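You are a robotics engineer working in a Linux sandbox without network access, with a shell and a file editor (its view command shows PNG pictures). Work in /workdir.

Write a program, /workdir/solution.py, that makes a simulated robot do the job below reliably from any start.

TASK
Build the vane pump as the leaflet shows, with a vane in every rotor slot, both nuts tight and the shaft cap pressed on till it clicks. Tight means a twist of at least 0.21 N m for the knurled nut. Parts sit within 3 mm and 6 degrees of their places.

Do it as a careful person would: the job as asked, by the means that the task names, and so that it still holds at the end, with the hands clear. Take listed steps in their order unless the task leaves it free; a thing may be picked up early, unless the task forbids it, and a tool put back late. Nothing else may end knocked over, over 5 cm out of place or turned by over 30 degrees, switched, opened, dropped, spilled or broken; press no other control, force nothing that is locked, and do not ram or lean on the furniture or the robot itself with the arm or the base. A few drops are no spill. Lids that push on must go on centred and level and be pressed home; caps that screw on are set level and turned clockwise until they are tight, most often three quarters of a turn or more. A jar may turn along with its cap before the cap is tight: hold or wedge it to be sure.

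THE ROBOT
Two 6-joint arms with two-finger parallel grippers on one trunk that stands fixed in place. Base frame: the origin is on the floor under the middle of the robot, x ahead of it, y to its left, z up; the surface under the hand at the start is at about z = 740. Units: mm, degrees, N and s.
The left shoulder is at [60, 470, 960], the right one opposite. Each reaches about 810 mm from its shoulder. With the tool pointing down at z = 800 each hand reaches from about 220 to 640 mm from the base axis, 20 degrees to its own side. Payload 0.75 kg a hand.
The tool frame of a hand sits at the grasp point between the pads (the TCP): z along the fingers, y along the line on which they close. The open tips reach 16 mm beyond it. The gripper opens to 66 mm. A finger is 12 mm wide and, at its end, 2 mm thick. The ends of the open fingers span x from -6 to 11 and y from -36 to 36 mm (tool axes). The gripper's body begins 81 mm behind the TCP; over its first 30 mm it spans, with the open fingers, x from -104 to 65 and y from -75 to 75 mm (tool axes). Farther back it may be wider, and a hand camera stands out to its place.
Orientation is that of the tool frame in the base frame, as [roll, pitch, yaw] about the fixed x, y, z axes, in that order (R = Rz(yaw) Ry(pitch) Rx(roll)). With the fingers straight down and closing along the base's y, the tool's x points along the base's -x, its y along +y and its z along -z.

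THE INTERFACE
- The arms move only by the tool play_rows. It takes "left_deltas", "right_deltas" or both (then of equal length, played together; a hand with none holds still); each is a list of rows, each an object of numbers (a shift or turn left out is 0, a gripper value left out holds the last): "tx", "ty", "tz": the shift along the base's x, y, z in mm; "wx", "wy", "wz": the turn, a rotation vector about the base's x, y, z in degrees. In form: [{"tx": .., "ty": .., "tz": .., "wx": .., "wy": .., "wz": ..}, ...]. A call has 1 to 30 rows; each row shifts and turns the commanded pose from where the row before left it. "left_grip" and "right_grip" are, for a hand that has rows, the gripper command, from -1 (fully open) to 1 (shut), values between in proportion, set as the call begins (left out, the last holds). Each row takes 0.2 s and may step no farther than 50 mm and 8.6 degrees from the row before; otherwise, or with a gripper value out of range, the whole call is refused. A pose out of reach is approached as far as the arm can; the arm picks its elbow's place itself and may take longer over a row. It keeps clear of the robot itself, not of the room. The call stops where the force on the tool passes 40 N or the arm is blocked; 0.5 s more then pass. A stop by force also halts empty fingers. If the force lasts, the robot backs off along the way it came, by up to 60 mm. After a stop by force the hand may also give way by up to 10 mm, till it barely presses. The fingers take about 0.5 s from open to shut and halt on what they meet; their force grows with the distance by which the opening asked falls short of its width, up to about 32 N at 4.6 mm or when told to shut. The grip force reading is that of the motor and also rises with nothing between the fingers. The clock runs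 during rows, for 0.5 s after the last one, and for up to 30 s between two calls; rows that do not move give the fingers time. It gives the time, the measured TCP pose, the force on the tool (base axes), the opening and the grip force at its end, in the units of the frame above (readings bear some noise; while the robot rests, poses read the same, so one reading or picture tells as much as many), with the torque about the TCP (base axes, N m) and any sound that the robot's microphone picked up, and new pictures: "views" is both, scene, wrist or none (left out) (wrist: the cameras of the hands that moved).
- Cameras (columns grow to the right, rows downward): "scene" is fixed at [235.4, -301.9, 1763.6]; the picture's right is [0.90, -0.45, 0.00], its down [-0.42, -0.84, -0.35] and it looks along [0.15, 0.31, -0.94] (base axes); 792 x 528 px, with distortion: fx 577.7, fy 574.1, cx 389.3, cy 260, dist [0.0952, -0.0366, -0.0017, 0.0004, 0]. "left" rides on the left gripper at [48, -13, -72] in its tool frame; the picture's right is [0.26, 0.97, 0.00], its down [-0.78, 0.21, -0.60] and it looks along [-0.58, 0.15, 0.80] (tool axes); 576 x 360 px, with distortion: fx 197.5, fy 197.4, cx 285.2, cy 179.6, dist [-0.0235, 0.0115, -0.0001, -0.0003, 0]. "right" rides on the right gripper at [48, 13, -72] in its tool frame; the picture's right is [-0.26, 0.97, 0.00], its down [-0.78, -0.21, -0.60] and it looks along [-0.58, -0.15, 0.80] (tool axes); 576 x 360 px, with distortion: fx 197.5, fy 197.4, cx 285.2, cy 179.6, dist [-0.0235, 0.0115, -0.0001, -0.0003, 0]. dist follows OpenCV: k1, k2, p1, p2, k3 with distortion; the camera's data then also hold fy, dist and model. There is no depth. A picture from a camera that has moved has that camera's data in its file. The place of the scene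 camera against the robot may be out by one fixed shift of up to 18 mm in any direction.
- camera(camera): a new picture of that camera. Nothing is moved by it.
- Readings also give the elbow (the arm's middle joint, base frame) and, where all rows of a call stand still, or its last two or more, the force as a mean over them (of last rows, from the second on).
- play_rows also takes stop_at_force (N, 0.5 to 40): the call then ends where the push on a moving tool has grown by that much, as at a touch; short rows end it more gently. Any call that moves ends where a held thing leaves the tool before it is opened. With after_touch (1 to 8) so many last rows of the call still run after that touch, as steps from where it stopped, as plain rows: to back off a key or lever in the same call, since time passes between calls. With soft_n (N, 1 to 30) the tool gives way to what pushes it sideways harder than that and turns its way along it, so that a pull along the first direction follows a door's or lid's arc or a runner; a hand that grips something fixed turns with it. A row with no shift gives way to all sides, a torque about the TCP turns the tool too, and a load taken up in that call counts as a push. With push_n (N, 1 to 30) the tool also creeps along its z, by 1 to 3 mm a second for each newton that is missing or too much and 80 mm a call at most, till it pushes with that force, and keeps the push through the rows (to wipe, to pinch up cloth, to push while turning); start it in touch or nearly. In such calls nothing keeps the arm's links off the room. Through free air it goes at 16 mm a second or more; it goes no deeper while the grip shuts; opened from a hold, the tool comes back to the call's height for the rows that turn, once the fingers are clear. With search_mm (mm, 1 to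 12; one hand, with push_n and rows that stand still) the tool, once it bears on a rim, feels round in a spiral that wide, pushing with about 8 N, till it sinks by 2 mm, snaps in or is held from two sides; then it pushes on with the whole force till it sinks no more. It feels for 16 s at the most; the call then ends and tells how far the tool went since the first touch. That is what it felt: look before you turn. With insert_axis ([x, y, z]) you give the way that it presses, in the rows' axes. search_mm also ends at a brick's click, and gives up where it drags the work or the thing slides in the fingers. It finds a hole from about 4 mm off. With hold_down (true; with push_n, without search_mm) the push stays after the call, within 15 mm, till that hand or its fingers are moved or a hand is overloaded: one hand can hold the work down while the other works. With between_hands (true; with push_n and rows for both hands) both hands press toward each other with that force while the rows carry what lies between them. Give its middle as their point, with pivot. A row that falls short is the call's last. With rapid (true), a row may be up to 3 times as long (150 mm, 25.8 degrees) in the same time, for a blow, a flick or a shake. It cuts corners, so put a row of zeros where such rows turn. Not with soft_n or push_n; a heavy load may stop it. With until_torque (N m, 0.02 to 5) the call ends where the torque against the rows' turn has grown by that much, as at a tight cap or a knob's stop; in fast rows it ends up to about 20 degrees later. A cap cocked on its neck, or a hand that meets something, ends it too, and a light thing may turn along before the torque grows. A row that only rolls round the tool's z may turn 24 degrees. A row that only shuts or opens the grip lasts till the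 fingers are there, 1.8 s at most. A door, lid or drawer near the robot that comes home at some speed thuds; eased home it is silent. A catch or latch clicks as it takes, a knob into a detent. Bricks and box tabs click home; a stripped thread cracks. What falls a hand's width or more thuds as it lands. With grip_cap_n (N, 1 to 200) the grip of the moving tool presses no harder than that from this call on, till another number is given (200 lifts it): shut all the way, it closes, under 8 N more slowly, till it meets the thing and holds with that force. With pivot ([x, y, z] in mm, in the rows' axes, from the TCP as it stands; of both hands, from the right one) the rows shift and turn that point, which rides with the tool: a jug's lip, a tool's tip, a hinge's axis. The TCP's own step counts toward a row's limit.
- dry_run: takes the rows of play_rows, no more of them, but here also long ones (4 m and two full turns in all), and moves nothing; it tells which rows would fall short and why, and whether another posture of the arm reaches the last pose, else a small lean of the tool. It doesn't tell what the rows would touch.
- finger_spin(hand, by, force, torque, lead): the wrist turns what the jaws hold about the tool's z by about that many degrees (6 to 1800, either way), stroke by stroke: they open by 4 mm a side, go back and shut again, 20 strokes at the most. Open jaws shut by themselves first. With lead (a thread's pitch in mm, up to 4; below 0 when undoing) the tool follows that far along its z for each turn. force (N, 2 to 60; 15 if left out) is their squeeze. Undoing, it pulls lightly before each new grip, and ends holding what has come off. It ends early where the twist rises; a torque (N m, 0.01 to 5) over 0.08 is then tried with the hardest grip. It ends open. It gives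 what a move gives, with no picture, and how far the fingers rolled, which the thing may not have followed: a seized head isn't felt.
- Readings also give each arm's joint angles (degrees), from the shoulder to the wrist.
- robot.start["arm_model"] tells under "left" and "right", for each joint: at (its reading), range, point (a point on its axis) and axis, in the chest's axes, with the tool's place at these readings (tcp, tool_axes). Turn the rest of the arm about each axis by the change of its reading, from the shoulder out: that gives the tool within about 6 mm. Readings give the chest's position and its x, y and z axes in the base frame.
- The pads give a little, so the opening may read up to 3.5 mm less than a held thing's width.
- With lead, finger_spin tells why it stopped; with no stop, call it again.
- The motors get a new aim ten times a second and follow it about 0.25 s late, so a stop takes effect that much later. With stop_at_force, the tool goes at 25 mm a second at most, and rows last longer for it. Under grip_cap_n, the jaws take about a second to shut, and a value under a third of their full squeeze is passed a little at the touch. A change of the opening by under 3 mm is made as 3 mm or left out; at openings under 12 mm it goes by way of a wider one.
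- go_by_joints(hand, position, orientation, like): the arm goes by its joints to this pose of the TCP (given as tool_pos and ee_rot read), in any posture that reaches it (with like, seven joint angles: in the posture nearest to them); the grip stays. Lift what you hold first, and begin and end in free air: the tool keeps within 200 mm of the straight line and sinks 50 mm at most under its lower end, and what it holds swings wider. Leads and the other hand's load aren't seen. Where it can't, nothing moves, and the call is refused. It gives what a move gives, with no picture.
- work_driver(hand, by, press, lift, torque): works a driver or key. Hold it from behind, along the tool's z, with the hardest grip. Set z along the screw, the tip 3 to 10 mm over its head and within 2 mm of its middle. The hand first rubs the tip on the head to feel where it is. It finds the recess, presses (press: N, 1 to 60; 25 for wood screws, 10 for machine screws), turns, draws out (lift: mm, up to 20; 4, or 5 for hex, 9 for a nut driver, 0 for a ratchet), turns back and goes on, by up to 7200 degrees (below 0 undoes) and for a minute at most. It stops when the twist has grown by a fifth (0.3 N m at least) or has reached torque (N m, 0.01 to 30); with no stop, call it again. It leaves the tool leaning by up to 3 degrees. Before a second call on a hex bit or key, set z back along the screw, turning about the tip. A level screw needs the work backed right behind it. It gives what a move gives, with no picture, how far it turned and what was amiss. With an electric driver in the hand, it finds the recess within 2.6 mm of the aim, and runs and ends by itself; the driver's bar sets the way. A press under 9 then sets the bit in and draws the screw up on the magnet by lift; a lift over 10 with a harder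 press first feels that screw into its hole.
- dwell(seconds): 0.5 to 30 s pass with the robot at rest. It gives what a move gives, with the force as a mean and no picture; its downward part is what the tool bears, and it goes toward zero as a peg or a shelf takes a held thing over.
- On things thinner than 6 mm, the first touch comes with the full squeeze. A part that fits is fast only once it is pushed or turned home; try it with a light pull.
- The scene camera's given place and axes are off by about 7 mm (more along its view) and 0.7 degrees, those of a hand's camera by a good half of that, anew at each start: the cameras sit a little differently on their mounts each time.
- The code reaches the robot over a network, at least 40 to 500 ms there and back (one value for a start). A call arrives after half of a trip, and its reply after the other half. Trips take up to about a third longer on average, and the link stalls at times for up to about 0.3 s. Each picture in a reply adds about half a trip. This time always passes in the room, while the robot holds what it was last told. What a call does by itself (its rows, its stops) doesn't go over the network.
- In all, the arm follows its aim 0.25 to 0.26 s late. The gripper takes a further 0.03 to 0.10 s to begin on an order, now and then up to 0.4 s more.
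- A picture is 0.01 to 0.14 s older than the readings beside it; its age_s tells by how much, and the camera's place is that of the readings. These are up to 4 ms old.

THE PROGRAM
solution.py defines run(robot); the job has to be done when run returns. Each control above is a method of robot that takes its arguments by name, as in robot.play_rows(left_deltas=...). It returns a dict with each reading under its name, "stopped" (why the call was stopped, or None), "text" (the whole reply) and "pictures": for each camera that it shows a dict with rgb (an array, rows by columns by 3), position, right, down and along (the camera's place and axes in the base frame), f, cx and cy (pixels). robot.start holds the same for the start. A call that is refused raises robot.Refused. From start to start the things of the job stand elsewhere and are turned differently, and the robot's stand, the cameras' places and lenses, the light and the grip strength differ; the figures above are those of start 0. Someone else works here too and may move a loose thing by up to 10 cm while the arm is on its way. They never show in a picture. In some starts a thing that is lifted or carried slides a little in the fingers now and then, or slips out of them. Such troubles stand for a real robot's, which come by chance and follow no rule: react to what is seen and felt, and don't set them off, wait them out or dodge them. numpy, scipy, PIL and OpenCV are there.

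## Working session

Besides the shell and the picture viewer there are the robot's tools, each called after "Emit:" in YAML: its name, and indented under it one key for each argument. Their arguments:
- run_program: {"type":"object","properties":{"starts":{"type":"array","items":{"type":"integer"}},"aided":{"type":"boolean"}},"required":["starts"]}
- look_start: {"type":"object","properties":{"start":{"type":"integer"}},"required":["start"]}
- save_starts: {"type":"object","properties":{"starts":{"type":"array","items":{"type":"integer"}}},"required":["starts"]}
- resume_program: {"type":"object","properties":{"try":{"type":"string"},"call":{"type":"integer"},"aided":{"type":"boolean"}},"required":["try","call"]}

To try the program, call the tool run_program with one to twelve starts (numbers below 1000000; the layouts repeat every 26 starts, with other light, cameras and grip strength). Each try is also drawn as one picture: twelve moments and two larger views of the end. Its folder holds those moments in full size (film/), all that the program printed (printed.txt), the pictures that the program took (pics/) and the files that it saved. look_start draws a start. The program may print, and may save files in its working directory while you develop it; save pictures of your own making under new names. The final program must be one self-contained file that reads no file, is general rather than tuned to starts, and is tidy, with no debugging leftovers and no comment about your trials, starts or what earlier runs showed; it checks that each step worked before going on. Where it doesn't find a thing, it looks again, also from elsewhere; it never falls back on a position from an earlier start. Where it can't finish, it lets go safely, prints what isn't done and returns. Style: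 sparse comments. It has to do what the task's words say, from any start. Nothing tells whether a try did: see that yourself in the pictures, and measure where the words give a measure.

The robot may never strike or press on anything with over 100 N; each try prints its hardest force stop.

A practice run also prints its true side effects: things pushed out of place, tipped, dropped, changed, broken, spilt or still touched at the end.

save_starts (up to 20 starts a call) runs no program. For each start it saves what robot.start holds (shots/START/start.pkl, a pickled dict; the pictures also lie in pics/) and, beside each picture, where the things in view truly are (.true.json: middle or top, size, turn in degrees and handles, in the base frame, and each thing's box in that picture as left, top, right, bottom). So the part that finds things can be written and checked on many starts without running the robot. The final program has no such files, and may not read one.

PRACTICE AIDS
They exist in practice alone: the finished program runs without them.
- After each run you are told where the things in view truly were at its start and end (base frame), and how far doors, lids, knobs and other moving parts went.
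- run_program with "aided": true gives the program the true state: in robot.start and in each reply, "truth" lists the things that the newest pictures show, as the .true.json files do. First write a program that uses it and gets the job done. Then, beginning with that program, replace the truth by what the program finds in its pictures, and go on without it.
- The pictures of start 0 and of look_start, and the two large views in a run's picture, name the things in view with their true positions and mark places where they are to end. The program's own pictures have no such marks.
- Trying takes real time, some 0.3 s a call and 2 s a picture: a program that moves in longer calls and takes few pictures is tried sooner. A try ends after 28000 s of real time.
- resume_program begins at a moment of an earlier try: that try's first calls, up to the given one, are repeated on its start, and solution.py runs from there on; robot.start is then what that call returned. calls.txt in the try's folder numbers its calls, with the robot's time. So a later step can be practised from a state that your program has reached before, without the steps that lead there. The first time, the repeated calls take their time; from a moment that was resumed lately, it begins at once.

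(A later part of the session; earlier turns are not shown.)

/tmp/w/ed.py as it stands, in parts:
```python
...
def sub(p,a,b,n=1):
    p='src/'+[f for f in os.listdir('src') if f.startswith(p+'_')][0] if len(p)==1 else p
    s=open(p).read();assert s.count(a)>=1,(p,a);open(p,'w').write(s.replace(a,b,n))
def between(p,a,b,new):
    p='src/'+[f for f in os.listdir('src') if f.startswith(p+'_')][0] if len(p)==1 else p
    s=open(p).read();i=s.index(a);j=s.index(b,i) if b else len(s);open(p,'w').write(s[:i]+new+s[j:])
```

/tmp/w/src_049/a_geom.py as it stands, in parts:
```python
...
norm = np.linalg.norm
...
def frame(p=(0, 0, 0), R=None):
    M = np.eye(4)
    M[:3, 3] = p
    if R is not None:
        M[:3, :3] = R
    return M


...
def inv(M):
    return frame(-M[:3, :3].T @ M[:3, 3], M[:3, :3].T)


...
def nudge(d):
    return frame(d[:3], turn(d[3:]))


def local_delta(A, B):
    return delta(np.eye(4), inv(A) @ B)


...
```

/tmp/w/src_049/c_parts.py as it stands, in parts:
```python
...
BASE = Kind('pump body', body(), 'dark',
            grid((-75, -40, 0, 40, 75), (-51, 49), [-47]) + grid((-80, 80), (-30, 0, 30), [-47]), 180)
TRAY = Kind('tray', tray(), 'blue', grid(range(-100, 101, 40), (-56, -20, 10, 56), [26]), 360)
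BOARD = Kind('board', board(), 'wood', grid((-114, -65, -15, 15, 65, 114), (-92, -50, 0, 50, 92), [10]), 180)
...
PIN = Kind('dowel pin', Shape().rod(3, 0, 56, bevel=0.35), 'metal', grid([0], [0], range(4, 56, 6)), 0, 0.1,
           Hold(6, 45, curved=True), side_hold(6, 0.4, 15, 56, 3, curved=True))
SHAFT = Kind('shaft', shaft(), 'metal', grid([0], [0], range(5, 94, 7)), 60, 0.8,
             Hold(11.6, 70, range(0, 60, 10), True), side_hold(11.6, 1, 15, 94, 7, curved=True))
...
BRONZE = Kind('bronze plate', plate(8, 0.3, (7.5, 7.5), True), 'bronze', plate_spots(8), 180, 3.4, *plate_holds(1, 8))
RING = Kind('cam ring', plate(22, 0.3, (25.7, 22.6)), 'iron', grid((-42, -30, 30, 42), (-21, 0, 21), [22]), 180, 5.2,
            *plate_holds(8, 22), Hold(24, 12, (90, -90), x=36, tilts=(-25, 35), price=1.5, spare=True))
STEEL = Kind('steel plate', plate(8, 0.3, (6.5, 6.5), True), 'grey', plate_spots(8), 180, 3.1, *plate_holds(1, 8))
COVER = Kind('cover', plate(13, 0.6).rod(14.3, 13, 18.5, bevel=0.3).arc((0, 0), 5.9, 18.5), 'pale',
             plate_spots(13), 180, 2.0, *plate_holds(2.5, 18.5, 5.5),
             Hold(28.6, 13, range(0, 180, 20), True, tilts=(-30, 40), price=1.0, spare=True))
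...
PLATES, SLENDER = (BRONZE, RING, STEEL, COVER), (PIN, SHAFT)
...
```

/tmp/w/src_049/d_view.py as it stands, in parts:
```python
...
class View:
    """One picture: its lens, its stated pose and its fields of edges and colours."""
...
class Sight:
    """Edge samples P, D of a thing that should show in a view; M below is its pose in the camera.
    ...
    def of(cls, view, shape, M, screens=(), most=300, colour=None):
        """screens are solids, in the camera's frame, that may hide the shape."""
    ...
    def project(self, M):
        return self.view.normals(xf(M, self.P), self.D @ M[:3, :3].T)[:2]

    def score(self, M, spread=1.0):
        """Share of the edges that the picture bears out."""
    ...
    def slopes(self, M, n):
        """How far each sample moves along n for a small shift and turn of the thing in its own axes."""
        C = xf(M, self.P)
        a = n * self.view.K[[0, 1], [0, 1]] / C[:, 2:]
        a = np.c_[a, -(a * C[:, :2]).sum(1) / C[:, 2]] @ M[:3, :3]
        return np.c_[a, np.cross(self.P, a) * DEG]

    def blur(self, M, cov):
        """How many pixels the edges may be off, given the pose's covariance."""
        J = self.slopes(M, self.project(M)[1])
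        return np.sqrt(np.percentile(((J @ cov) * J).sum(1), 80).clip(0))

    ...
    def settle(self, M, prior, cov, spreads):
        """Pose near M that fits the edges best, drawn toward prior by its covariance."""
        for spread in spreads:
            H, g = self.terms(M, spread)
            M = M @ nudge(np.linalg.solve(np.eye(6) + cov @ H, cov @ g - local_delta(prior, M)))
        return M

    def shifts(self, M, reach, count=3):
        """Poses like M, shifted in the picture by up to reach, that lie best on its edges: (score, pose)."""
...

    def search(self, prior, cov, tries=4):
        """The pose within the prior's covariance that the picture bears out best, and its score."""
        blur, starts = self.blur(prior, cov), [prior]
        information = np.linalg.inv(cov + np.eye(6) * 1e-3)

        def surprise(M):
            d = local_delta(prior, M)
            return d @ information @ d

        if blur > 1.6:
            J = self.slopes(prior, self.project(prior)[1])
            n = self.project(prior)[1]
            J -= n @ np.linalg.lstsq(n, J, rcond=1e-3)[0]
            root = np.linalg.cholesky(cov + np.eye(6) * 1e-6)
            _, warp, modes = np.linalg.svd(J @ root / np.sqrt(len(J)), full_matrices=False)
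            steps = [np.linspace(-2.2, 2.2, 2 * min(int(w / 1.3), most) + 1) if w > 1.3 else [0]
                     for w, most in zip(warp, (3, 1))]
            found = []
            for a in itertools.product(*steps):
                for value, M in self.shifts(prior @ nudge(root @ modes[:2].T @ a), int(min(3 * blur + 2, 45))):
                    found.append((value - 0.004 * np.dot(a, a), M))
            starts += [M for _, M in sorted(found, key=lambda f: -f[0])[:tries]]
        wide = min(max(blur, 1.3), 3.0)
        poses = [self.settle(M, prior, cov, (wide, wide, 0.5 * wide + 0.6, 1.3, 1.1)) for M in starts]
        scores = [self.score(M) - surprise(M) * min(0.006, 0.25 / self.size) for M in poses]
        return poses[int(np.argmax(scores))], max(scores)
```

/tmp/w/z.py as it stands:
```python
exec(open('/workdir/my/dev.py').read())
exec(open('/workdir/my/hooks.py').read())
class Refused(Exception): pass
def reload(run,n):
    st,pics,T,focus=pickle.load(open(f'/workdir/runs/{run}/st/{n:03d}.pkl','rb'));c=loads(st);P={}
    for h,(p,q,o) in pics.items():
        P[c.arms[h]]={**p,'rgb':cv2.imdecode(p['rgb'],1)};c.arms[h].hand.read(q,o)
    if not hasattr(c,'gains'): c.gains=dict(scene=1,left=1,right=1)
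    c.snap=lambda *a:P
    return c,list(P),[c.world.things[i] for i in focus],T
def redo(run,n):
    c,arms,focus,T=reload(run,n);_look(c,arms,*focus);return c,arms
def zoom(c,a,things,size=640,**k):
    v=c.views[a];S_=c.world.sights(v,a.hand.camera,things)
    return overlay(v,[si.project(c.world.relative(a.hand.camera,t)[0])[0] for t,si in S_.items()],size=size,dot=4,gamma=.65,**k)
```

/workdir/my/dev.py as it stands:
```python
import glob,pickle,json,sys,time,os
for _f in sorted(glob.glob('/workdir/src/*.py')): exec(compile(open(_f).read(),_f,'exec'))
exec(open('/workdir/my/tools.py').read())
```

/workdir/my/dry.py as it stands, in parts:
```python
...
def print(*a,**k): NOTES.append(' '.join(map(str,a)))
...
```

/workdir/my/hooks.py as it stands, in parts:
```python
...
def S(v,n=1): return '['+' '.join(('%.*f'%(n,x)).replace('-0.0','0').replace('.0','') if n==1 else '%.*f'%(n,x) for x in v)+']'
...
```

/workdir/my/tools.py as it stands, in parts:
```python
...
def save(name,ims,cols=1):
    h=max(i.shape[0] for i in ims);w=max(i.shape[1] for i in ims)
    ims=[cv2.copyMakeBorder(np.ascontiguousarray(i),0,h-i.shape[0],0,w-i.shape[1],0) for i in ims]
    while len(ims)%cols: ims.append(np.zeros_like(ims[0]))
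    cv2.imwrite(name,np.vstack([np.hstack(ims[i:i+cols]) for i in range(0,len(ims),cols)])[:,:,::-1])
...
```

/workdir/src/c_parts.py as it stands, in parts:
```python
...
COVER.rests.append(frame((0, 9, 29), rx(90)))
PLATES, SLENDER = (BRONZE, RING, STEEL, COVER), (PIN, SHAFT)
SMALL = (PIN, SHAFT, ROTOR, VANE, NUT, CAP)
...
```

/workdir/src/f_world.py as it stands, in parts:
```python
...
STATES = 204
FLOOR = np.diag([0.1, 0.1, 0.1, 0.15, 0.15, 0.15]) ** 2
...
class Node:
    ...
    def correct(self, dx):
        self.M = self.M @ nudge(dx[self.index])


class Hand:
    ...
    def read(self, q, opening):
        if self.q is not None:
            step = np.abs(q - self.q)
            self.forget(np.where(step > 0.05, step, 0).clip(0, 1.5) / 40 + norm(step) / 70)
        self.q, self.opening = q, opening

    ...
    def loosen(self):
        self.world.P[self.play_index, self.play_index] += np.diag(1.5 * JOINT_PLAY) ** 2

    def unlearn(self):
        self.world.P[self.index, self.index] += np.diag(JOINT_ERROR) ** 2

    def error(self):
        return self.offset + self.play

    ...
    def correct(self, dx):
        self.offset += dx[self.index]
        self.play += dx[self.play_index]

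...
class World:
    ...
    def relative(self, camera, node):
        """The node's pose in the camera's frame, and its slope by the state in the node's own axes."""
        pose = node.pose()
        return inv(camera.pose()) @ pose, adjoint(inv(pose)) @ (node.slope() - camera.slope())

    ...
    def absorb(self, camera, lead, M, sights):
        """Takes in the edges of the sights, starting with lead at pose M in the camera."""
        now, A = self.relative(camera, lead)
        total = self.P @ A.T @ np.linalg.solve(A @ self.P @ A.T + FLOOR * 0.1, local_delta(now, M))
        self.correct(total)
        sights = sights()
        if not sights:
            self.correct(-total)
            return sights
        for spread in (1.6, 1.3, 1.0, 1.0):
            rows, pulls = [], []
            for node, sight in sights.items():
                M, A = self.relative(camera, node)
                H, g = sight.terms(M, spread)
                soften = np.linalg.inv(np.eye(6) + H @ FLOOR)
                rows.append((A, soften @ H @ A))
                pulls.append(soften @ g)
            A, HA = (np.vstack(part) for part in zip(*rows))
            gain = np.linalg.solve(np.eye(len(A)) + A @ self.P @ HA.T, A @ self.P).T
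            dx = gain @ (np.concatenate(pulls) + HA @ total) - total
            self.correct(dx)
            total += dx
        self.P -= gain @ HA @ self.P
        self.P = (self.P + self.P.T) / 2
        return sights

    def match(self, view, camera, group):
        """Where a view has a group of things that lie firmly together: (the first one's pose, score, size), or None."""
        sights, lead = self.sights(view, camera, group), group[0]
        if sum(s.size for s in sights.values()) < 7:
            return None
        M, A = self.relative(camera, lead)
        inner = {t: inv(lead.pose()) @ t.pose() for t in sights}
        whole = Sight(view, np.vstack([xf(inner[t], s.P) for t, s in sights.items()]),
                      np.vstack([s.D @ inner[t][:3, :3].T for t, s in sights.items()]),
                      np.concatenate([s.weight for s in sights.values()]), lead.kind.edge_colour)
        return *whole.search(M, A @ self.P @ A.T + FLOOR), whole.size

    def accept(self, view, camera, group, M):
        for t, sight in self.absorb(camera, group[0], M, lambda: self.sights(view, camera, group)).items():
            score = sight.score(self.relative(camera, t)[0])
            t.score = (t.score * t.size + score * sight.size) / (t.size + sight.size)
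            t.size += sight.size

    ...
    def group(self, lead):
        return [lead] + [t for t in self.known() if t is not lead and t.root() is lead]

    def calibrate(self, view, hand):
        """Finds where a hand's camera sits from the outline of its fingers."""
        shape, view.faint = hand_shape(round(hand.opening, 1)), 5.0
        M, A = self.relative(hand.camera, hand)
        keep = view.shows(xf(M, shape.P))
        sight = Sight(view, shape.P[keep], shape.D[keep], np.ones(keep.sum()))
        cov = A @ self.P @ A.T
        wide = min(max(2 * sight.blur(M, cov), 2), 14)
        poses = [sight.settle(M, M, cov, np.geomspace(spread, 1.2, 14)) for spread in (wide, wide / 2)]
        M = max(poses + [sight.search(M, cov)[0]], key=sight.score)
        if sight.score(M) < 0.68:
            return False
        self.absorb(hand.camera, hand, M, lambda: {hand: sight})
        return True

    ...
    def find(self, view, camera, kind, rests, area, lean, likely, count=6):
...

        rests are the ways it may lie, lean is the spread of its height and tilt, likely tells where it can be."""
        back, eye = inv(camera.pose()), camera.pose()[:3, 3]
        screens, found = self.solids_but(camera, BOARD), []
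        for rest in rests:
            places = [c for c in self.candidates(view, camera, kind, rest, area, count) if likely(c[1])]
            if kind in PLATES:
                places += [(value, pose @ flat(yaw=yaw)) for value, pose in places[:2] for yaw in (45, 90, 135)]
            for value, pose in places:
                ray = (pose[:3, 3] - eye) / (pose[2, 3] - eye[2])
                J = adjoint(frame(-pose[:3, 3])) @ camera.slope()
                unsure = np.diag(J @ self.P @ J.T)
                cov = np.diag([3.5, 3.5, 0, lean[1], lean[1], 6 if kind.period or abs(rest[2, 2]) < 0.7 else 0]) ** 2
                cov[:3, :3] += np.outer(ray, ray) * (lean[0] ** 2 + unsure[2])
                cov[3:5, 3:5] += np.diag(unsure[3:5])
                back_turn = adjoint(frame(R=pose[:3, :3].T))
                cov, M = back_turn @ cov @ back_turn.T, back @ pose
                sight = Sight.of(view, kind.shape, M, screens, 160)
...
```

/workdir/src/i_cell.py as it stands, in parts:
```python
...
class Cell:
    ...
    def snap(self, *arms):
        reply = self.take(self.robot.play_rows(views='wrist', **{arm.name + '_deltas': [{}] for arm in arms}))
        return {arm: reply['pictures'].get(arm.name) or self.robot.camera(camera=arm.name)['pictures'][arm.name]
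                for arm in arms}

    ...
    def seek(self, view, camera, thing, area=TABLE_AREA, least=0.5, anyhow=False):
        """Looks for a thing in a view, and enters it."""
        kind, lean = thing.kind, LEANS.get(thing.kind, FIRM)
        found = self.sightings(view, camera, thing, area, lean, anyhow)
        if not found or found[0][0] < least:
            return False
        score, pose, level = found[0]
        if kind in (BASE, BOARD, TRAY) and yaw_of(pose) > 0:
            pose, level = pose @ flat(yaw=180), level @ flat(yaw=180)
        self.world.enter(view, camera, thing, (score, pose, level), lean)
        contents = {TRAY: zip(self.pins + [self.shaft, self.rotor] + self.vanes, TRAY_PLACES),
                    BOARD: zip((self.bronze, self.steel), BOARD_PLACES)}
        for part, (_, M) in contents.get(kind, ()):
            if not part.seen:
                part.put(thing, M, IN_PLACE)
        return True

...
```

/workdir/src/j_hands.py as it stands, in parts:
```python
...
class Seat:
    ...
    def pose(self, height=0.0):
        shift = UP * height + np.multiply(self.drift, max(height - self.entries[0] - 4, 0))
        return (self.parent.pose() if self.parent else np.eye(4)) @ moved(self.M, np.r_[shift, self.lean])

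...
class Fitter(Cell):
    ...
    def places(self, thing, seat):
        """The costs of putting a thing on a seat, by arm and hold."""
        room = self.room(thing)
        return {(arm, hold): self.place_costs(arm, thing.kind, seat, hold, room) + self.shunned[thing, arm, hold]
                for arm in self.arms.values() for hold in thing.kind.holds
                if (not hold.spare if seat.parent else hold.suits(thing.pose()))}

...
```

View /workdir/my/a.png

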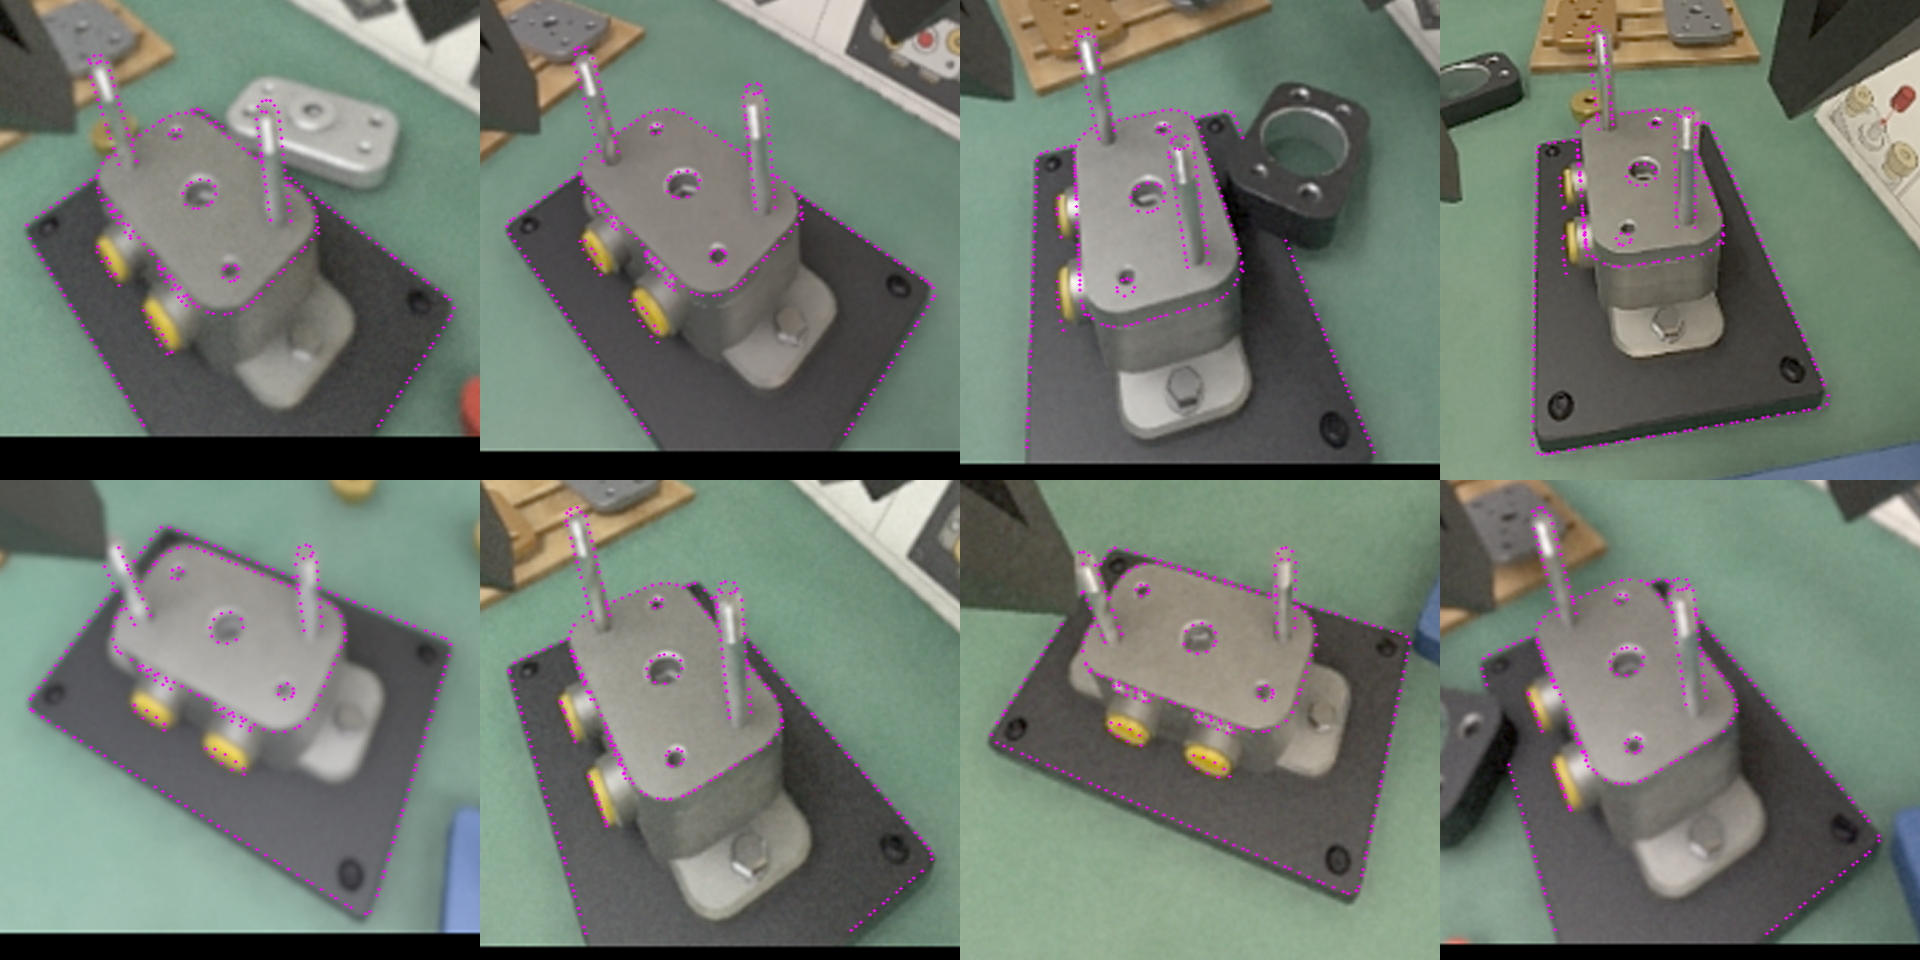

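```bash
cd /workdir; export OMP_NUM_THREADS=1; ls -d runs/*/st | cut -d_ -f1 | sort | uniq -c; cat > /tmp/w/pol.py <<'E'
exec(open('/tmp/w/z.py').read())
import time,glob,re
log=lambda *a:None
_search=Sight.search
MODE=[0]
def search(self,prior,cov,tries=4):
    M,best=_search(self,prior,cov,tries)
    if not MODE[0] or self.blur(prior,cov)<4: return M,best
    information = np.linalg.inv(cov + np.eye(6) * 1e-3)
    def worth(M):
        d = local_delta(prior, M)
        return self.score(M) - d @ information @ d * min(0.006, 0.25 / self.size)
    root = np.linalg.cholesky(cov + np.eye(6) * 1e-6)
    J=self.slopes(M,self.project(M)[1])
    _, warp, modes = np.linalg.svd(J @ root / np.sqrt(len(J)), full_matrices=False)
    n,r=MODE[0]
    for a in np.random.default_rng(0).normal(size=(n,6)):
        N=self.settle(M@nudge(root@modes.T@(a*np.minimum(1,r/warp))),prior,cov,(2.2,1.6,1.3,1.1))
        s=worth(N)
        if s>best: M,best=N,s
    return M,best
Sight.search=search
if __name__=='__main__':
  tot={}
  for d in sorted(glob.glob('runs/051_*')):
    for l in open(d+'/log.txt'):
        m=re.search(r'look (\d+) .*(body|tray|board):',l)
        if m:
            out=[]
            for mode in (0,(24,1.2),(24,2.0),(60,1.5)):
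                MODE[0]=mode;t=time.time()
                c,arms=redo(d[5:],int(m[1]));th={'body':c.base,'tray':c.tray,'board':c.board}[m[2]]
                out.append('%.2f %s'%(th.score,S(th.pose()[:3,3],0)));tot.setdefault(mode,[]).append((th.score,time.time()-t))
            print(d[9:],m[1],m[2],*out)
  for k,v in tot.items(): print(k,np.mean(v,0))
E
python /tmp/w/pol.py
```

```text
      4 runs/034
      6 runs/036
      6 runs/037
      6 runs/038
      8 runs/039
      5 runs/040
      2 runs/044
      1 runs/045
     12 runs/046
      2 runs/050
     12 runs/051
start1016 1 board 0.79 [466 386 740] 0.77 [467 387 740] 0.77 [467 387 740] 0.77 [467 387 740]
start1016 2 body 0.77 [478 90 802] 0.77 [478 90 802] 0.76 [478 90 802] 0.76 [478 90 802]
start1016 10 tray 0.85 [575 -215 740] 0.85 [575 -215 740] 0.85 [575 -215 740] 0.85 [575 -215 740]
start1016 26 body 0.68 [484 102 802] 0.69 [484 102 802] 0.69 [484 102 802] 0.69 [484 102 802]
start1019 1 board 0.78 [477 376 740] 0.78 [477 376 740] 0.78 [477 376 740] 0.78 [477 376 740]
start1019 2 body 0.72 [477 100 802] 0.72 [477 99 802] 0.72 [477 100 802] 0.71 [477 100 802]
start1019 3 tray 0.73 [452 -200 740] 0.73 [452 -200 740] 0.73 [452 -200 740] 0.73 [452 -200 740]
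start1019 6 body 0.51 [477 98 802] 0.54 [475 95 802] 0.54 [475 95 802] 0.54 [475 95 802]
start1021 1 board 0.79 [536 237 740] 0.79 [536 237 740] 0.79 [536 237 740] 0.79 [536 237 740]
start1021 2 body 0.76 [485 -48 802] 0.76 [485 -48 802] 0.76 [485 -48 802] 0.76 [485 -48 802]
start1021 3 tray 0.87 [574 -254 740] 0.87 [574 -254 740] 0.87 [574 -254 740] 0.87 [574 -254 740]
start1021 6 body 0.80 [479 -50 802] 0.80 [479 -50 802] 0.80 [478 -50 802] 0.80 [479 -50 802]
start158 1 board 0.80 [474 389 740] 0.80 [474 389 740] 0.80 [474 389 740] 0.81 [474 389 740]
start158 5 body 0.79 [477 92 802] 0.79 [477 92 802] 0.80 [477 93 802] 0.80 [477 92 802]
start158 6 tray 0.79 [570 -198 740] 0.79 [570 -198 740] 0.79 [570 -198 740] 0.79 [570 -198 740]
start158 9 body 0.59 [481 103 802] 0.65 [479 101 802] 0.65 [479 101 802] 0.66 [479 101 802]
start160 1 board 0.00 [524 232 740] 0.00 [524 232 740] 0.00 [524 232 740] 0.00 [524 232 740]
start160 3 board 0.74 [570 255 740] 0.75 [570 255 740] 0.75 [570 255 740] 0.75 [570 255 740]
start160 4 body 0.66 [520 -75 802] 0.40 [531 -75 802] 0.41 [525 -74 802] 0.40 [531 -75 802]
start160 5 tray 0.83 [561 -287 740] 0.83 [561 -287 740] 0.84 [561 -287 740] 0.83 [561 -287 740]
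start160 18 body 0.79 [517 -70 802] 0.79 [517 -70 802] 0.79 [517 -70 802] 0.79 [517 -70 802]
start18 1 board 0.64 [374 192 740] 0.64 [374 192 740] 0.64 [374 192 740] 0.63 [373 192 740]
start18 2 body 0.72 [478 -42 802] 0.72 [478 -42 802] 0.72 [478 -42 802] 0.72 [478 -42 802]
start18 3 tray 0.77 [529 -249 740] 0.77 [529 -249 740] 0.77 [529 -249 740] 0.77 [529 -249 740]
start18 10 body 0.73 [475 -47 802] 0.72 [474 -45 802] 0.73 [474 -45 802] 0.73 [474 -45 802]
start207 1 board 0.74 [514 232 740] 0.75 [514 232 740] 0.74 [514 232 740] 0.75 [514 232 740]
start207 2 body 0.81 [481 -58 802] 0.79 [481 -58 802] 0.79 [481 -58 802] 0.79 [481 -58 802]
start207 3 tray 0.79 [538 -349 740] 0.79 [538 -349 740] 0.79 [538 -349 740] 0.79 [538 -349 740]
start207 6 body 0.77 [475 -57 802] 0.78 [475 -57 802] 0.78 [475 -57 802] 0.78 [475 -57 802]
start21 1 board 0.47 [437 239 740] 0.43 [454 235 740] 0.33 [446 231 740] 0.42 [454 234 740]
start221 1 board 0.36 [477 329 740] 0.36 [478 330 740] 0.36 [479 330 740] 0.35 [478 329 740]
start221 3 board 0.68 [487 333 740] 0.68 [487 333 740] 0.68 [487 333 740] 0.68 [487 333 740]
start221 4 body 0.72 [474 34 802] 0.73 [474 34 802] 0.73 [474 34 802] 0.73 [474 34 802]
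start221 5 tray 0.75 [598 -226 740] 0.75 [598 -226 740] 0.75 [598 -226 740] 0.75 [598 -226 740]
start221 18 body 0.59 [480 40 802] 0.59 [480 40 802] 0.59 [480 40 802] 0.59 [480 40 802]
start241 1 board 0.58 [514 228 740] 0.54 [529 243 740] 0.57 [529 241 740] 0.54 [529 243 740]
start241 2 body 0.67 [471 -54 802] 0.67 [471 -53 802] 0.67 [471 -54 802] 0.67 [471 -53 802]
start241 3 tray 0.86 [567 -257 740] 0.86 [567 -257 740] 0.86 [567 -257 740] 0.86 [568 -257 740]
start241 11 body 0.76 [474 -60 802] 0.77 [474 -61 802] 0.77 [474 -61 802] 0.77 [474 -61 802]
start251 1 board 0.67 [451 255 740] 0.69 [451 255 740] 0.68 [451 256 740] 0.69 [451 255 740]
start251 2 body 0.72 [525 2 802] 0.74 [525 2 802] 0.73 [525 2 802] 0.73 [525 2 802]
start251 3 tray 0.73 [597 -206 740] 0.73 [597 -206 740] 0.73 [597 -206 740] 0.73 [597 -206 740]
start251 6 body 0.70 [521 1 802] 0.70 [521 1 802] 0.70 [521 1 802] 0.70 [521 1 802]
start257 1 board 0.71 [554 271 740] 0.71 [554 271 740] 0.71 [554 271 740] 0.71 [554 271 740]
start257 2 body 0.65 [482 -5 802] 0.66 [483 -4 802] 0.67 [482 -4 802] 0.67 [482 -4 802]
start257 3 tray 0.82 [427 -228 740] 0.81 [427 -228 740] 0.81 [427 -228 740] 0.81 [427 -228 740]
start257 12 body 0.71 [477 -3 802] 0.71 [477 -4 802] 0.71 [477 -3 802] 0.72 [477 -4 802]
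0 [0.71 0.17]
(24, 1.2) [0.7  0.24]
(24, 2.0) [0.7  0.24]
(60, 1.5) [0.7  0.38]
```

```bash
cd /workdir; export OMP_NUM_THREADS=1; cat > /tmp/w/pol2.py <<'E'
__name__='x'
exec(open('/tmp/w/pol.py').read())
ims=[]
for r,n in (('1019',6),('158',9),('221',18),('160',4),('21',1),('241',1)):
    for mode in (0,(40,1.5)):
      for wide in (0,1,3):
        MODE[0]=mode
        c,arms,focus,T=reload('051_start'+r,n);a=arms[0];th=focus[0];v=View(c.snap()[a],c.gains[a.name]);c.views[a]=v
        for _ in range(wide): a.hand.loosen();a.hand.unlearn()
        g=c.world.group(th);M0,A=c.world.relative(a.hand.camera,th)
        f=c.world.match(v,a.hand.camera,g)
        d=local_delta(M0,f[0]);C=A@c.world.P@A.T+FLOOR
        c.world.accept(v,a.hand.camera,g,f[0])
        print(r,mode,wide,'match %.2f chi %.1f'%(f[1],d@np.linalg.solve(C,d)),S(d),'-> %.2f'%th.score,S(local_delta(f[0],c.world.relative(a.hand.camera,th)[0])),S(a.hand.error()))
    ims.append(zoom(c,a,[th],480))
save('my/a.png',ims,3)
E
rm -f my/a.png; python /tmp/w/pol2.py
```

```text
1019 0 0 match 0.51 chi 12.1 [-3.3 -4.8 4.8 -0.4 -0.7 0.1] -> 0.51 [0.3 -0.3 0.4 0.2 0.2 -0.1] [-0.3 0.7 -0.2 0.6 0.4 -1.6]
1019 0 1 match 0.56 chi 16.2 [-3.4 -4.7 5.3 -0.8 -1.5 0] -> 0.57 [0 -0.1 0.3 0.1 0 -0.2] [-0.5 -0.2 2.1 1.2 -2.1 -2.4]
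1019 0 3 match 0.58 chi 13.4 [-3.5 -4.6 5.3 -1.1 -1.9 -0.1] -> 0.59 [-0.1 0.1 0 -0.1 0 0] [-0.4 -1.5 4.9 1.2 -4.1 -2.6]
1019 (40, 1.5) 0 match 0.55 chi 4.9 [-2.1 -5.7 4.8 0.5 -0.2 0.3] -> 0.55 [0.1 0 0.3 -0.1 0.1 -0.1] [-0.5 0.6 -0.2 0.8 0.9 -1.6]
1019 (40, 1.5) 1 match 0.56 chi 16.2 [-3.4 -4.7 5.3 -0.8 -1.5 0] -> 0.57 [0 -0.1 0.3 0.1 0 -0.2] [-0.5 -0.2 2.1 1.2 -2.1 -2.4]
1019 (40, 1.5) 3 match 0.58 chi 13.4 [-3.5 -4.6 5.3 -1.1 -1.9 -0.1] -> 0.59 [-0.1 0.1 0 -0.1 0 0] [-0.4 -1.5 4.9 1.2 -4.1 -2.6]
158 0 0 match 0.60 chi 18.8 [-1.5 0.1 3.5 -1.1 -0.7 1.3] -> 0.59 [0 0.1 0 0 0.1 0] [2.6 1.5 -0.5 -6 -3.3 -0.4]
158 0 1 match 0.64 chi 7.6 [-5 2.4 -0.9 -0.8 0.1 1.8] -> 0.66 [-0.3 0.2 -0.9 0.3 0.1 -0.2] [2.7 0.1 0.6 -6.4 -2.2 0.6]
158 0 3 match 0.64 chi 6.0 [-5 2.4 -0.9 -1 0 2] -> 0.65 [-0.3 0.3 -1 0.4 0.1 -0.4] [2.8 -0.5 1.8 -6.5 -2.9 0.8]
158 (40, 1.5) 0 match 0.66 chi 8.6 [-5.3 2.7 -1.9 -0.4 0.1 1.3] -> 0.66 [0.1 -0.1 0.1 0.1 0 -0.1] [2.4 0.8 -0.7 -5.8 -1.5 -0.3]
158 (40, 1.5) 1 match 0.66 chi 5.2 [-5.3 2.7 -1.9 -0.5 0.1 1.5] -> 0.67 [0 0 0 0.1 0 -0.1] [2.6 0.1 0.5 -6.2 -2.1 0.4]
158 (40, 1.5) 3 match 0.66 chi 3.5 [-5.3 2.7 -1.8 -0.5 0 1.4] -> 0.66 [0 0 0 0 0 0] [2.6 -0.5 1.8 -6.1 -3 0.4]
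221 0 0 match 0.60 chi 5.9 [-0.4 -2.6 -1.5 -0.9 -0.2 0.4] -> 0.67 [0 -0.2 0 0.3 0 -0.1] [0.9 0.6 0.2 -1.7 -0.8 -0.5]
221 0 1 match 0.63 chi 16.5 [-5.9 -2.9 -4.3 -0.8 -0.8 1] -> 0.69 [0.3 0 0.7 0.2 0.2 -0.2] [0.4 -0.8 2.7 -1.2 -1.9 -1.2]
221 0 3 match 0.62 chi 4.5 [-0.9 -2.5 -2.1 -1.3 -0.3 0.9] -> 0.68 [-0.1 -0.1 -0.1 0.1 0 0] [1.2 -1.1 3.3 -2.1 -2.9 -0.3]
221 (40, 1.5) 0 match 0.60 chi 5.9 [-0.4 -2.6 -1.5 -0.9 -0.2 0.4] -> 0.67 [0 -0.2 0 0.3 0 -0.1] [0.9 0.6 0.2 -1.7 -0.8 -0.5]
221 (40, 1.5) 1 match 0.64 chi 7.3 [-6.6 -2.7 -3.8 -0.9 0.4 1.1] -> 0.69 [0.4 -0.1 0.8 0.2 0.2 -0.2] [1 -0.5 1.5 -2.6 -0.9 0.3]
221 (40, 1.5) 3 match 0.67 chi 16.5 [-5.4 -2.7 -3.1 -1.1 -1.4 0.9] -> 0.72 [0.3 0 0.2 0.1 -0.2 -0.1] [0.2 -2.5 6.4 -0.3 -4.6 -2.5]
160 0 0 match 0.53 chi 10.1 [-34.7 32.5 17 1.9 4.1 -6] -> 0.66 [1.7 3 1.1 -2.6 -0.7 -0.3] [0.2 0.2 1 -3 1.7 -4.9]
160 0 1 match 0.53 chi 4.5 [-24.8 30.5 16 2.6 2.9 -6.1] -> 0.42 [2.4 1.8 0.5 -1.7 -0.1 0.1] [0.1 0.2 1.1 -1.8 2.9 -4.5]
160 0 3 match 0.62 chi 13.1 [-42.1 37.5 13 -0.8 2.5 -6.2] -> 0.43 [2.7 4.5 0.3 0.9 2.5 0.2] [-0.1 -1.7 2.2 -4.1 3.7 -4.1]
160 (40, 1.5) 0 match 0.73 chi 28.5 [-39.8 38.2 15.2 -2.6 2.5 -6] -> 0.40 [7.6 3.9 3.4 0.5 1.6 0.3] [0.5 0 1.2 -3.8 0.6 -4.4]
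160 (40, 1.5) 1 match 0.73 chi 24.8 [-39.1 38.2 16.2 -2.8 2.3 -6.2] -> 0.41 [6.9 4.2 2.4 0.6 1.9 0.4] [0.6 -0.6 2.1 -4 0.3 -4.6]
160 (40, 1.5) 3 match 0.74 chi 19.4 [-39.7 38.2 15.1 -2.6 2.4 -6.1] -> 0.41 [7.5 4.2 3.5 0.5 1.7 0.4] [0.6 -1.5 3.7 -3.7 -0.3 -5]
21 0 0 match 0.50 chi 14.7 [-21.9 50.2 -1.4 4.5 2.6 -6.8] -> 0.53 [3.9 1.1 -0.1 1.3 1.3 -0.5] [-0.4 -0.3 0.7 5.4 2.4 5.3]
21 0 1 match 0.58 chi 11.4 [-21.1 50.6 0.1 4.7 2.5 -7.8] -> 0.53 [4.2 0.8 3.8 -2.7 -0.4 -1.3] [0.8 -1.1 2.5 2.3 -1.9 7.4]
21 0 3 match 0.64 chi 19.7 [-21.1 52.1 5 5.3 6.7 -9.6] -> 0.45 [8.6 0.3 0.5 2.4 -1.1 0.4] [-1.8 -0.5 2.8 7.6 1.4 5.7]
21 (40, 1.5) 0 match 0.79 chi 27.5 [-17.7 51.7 -3.8 3.5 3.2 -9.8] -> 0.50 [6.2 -0.2 3 0.6 1.2 0.1] [-0.6 -0.4 1.3 5.1 0 6.3]
21 (40, 1.5) 1 match 0.79 chi 20.2 [-17.8 51.7 -3.5 3.6 3.3 -9.8] -> 0.48 [5.6 -0.1 4.7 0.9 1.7 0.1] [-0.8 -0.8 2.5 5.9 -0.5 6.2]
21 (40, 1.5) 3 match 0.80 chi 15.6 [-17.8 51.6 -3.6 3.4 3.3 -9.8] -> 0.48 [5.5 0 5.9 1 1.8 0.1] [-0.8 -1.9 4 5.9 -1.2 6.4]
241 0 0 match 0.53 chi 8.3 [-21.2 27.7 -3.9 1.5 -0.4 4.1] -> 0.63 [-0.1 0 0 -0.2 0.1 -0.2] [1.2 -0.5 -0.5 0.5 2.9 -1.6]
241 0 1 match 0.55 chi 4.2 [-21.9 27 -1.9 0.6 0.6 4.6] -> 0.65 [-1.2 -1.4 1.4 0.5 0.3 0] [1.4 0.4 -0.2 2.4 1.5 -3.9]
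241 0 3 match 0.53 chi 3.4 [-21.1 27.7 -4.7 2.2 -0.1 4.3] -> 0.63 [-0.1 0.1 0.4 -0.6 0 -0.3] [2 -0.1 -1 0.6 3.1 -1]
241 (40, 1.5) 0 match 0.74 chi 14.5 [-23.3 25.7 3.3 -2.6 -0.6 3.2] -> 0.60 [-2.2 -0.4 1 0.1 -0.8 -0.2] [1.7 0.2 0.1 -2.3 -1.1 -1.3]
241 (40, 1.5) 1 match 0.75 chi 10.9 [-23.3 25.7 3.3 -2.6 -0.6 3.2] -> 0.62 [-2.8 -0.4 0.9 0.3 -0.9 -0.3] [2.7 0.2 -0.1 -2.8 -1.2 0.2]
241 (40, 1.5) 3 match 0.75 chi 7.7 [-23.3 25.7 3.3 -2.6 -0.7 3.2] -> 0.61 [-3 -0.6 0.5 1 -0.7 -0.1] [3.6 0.4 -0.3 -2.5 -0.9 1.1]
```

View /workdir/my/a.png

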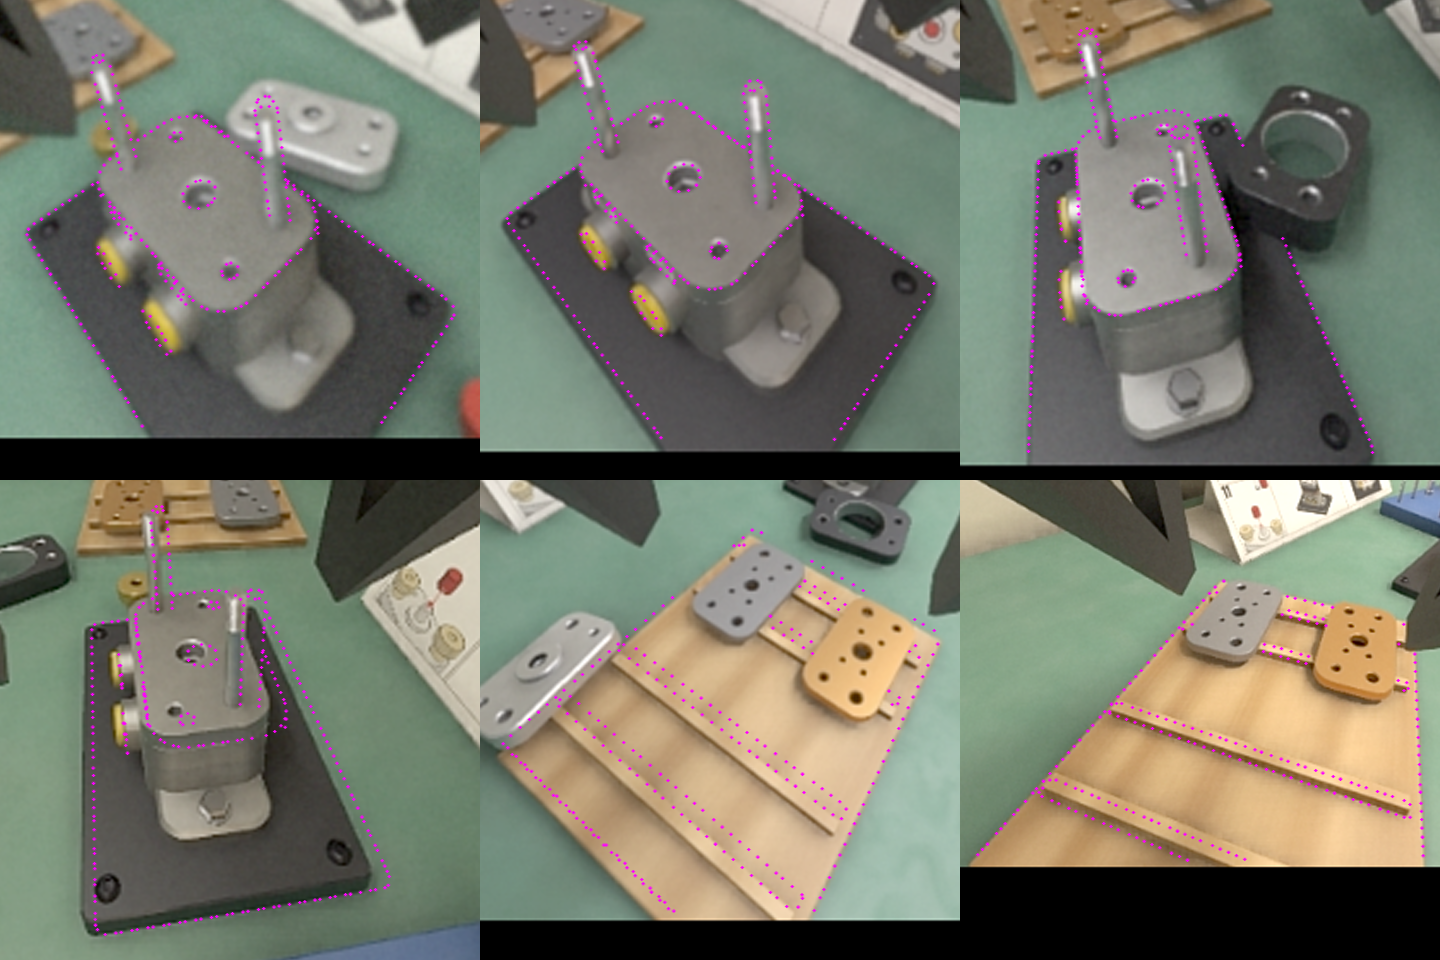

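```bash
cd /workdir; export OMP_NUM_THREADS=1; cp -r src /tmp/w/src_051; cat /tmp/w/ed.py; cat > /tmp/w/e1.py <<'E'
exec(open('/tmp/w/ed.py').read())
sub('f','''        now, A = self.relative(camera, lead)
        total = self.P @ A.T @ np.linalg.solve(A @ self.P @ A.T + FLOOR * 0.1, local_delta(now, M))
        self.correct(total)
''','''        total = np.zeros(STATES)
        for _ in range(3):
            now, A = self.relative(camera, lead)
            dx = self.P @ A.T @ np.linalg.solve(A @ self.P @ A.T + FLOOR * 0.1, local_delta(now, M) + A @ total) - total
            self.correct(dx)
            total += dx
''')
sub('f','''        return *whole.search(M, A @ self.P @ A.T + FLOOR), whole.size
''','''        return *whole.search(M, A @ self.P @ A.T + FLOOR, 40 * (lead.kind in HOLDERS)), whole.size
''')
sub('f','''            for value, pose in places:
                ray =''','''            if kind is BASE:
                places += [(value, frame((eye - pose[:3, 3]) * (1, 1, 0) * mm / norm(eye - pose[:3, 3])) @ pose)
                           for value, pose in places[:2] for mm in (20, 40, 60)]
            for value, pose in places:
                ray =''')
sub('f','''sight.search(M, cov)[0]
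                sight = Sight.of(view, kind.shape, M, screens)''','''sight.search(M, cov, 16 * (kind in HOLDERS))[0]
                sight = Sight.of(view, kind.shape, M, screens)''')
between('d','    def search(self, prior',None,'''    def search(self, prior, cov, restarts=0):
        """The pose within the prior's covariance that the picture bears out best, and its score."""
        blur, starts = self.blur(prior, cov), [prior]
        information, root = np.linalg.inv(cov + np.eye(6) * 1e-3), np.linalg.cholesky(cov + np.eye(6) * 1e-6)
        n = self.project(prior)[1]
        J = self.slopes(prior, n) @ root

        def fitted(M, spreads):
            M = self.settle(M, prior, cov, spreads)
            d = local_delta(prior, M)
            return M, self.score(M) - d @ information @ d * min(0.006, 0.25 / self.size)

        if blur > 1.6:
            shifting = n @ np.linalg.lstsq(n, J, rcond=1e-3)[0]
            _, warp, modes = np.linalg.svd((J - shifting) / np.sqrt(len(J)), full_matrices=False)
            steps = [np.linspace(-2.2, 2.2, 2 * min(int(w / 1.3), most) + 1) if w > 1.3 else [0]
                     for w, most in zip(warp, (3, 1))]
            found = []
            for a in itertools.product(*steps):
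                for value, M in self.shifts(prior @ nudge(root @ modes[:2].T @ a), int(min(3 * blur + 2, 45))):
                    found.append((value - 0.004 * np.dot(a, a), M))
            starts += [M for _, M in sorted(found, key=lambda f: -f[0])[:4]]
        wide = min(max(blur, 1.3), 3.0)
        best = max((fitted(M, (wide, wide, 0.5 * wide + 0.6, 1.3, 1.1)) for M in starts), key=lambda f: f[1])
        if blur > 3 and restarts and len(J) > 20:
            _, warp, modes = np.linalg.svd(J / np.sqrt(len(J)), full_matrices=False)
            for a in np.random.default_rng(0).normal(size=(restarts, 6)) * 1.5 / np.maximum(warp, 1.5):
                best = max(best, fitted(best[0] @ nudge(root @ modes.T @ a), (2.2, 1.6, 1.3, 1.1)), key=lambda f: f[1])
        return best


''')
sub('c','''PLATES, SLENDER = (BRONZE, RING, STEEL, COVER), (PIN, SHAFT)''','''HOLDERS, PLATES, SLENDER = (BASE, TRAY, BOARD), (BRONZE, RING, STEEL, COVER), (PIN, SHAFT)''')
sub('i','kind in (BASE, BOARD, TRAY) and','kind in HOLDERS and')
E
grep -n "search(" src/*.py; tail -c 200 src/d_view.py | od -c | tail -3
```

```text
import os;os.chdir('/workdir')
def sub(p,a,b,n=1):
    p='src/'+[f for f in os.listdir('src') if f.startswith(p+'_')][0] if len(p)==1 else p
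    s=open(p).read();assert s.count(a)>=1,(p,a);open(p,'w').write(s.replace(a,b,n))
def between(p,a,b,new):
    p='src/'+[f for f in os.listdir('src') if f.startswith(p+'_')][0] if len(p)==1 else p
    s=open(p).read();i=s.index(a);j=s.index(b,i) if b else len(s);open(p,'w').write(s[:i]+new+s[j:])
src/d_view.py:182:    def search(self, prior, cov, tries=4):
src/f_world.py:205:        return *whole.search(M, A @ self.P @ A.T + FLOOR), whole.size
src/f_world.py:242:        M = max(poses + [sight.search(M, cov)[0]], key=sight.score)
src/f_world.py:307:                prior, M = M, sight.search(M, cov)[0]
src/f_world.py:342:        M, score = sight.search(back @ pose, cov)
src/f_world.py:354:        M = Sight.of(view, kind.shape, back @ pose, screens).search(back @ pose, np.diag([3, 3, 3, 2, 2, 2]) ** 2)[0]
0000260   c   o   r   e   s   )   )   ]   ,       m   a   x   (   s   c
0000300   o   r   e   s   )  \n  \n  \n
0000310
```

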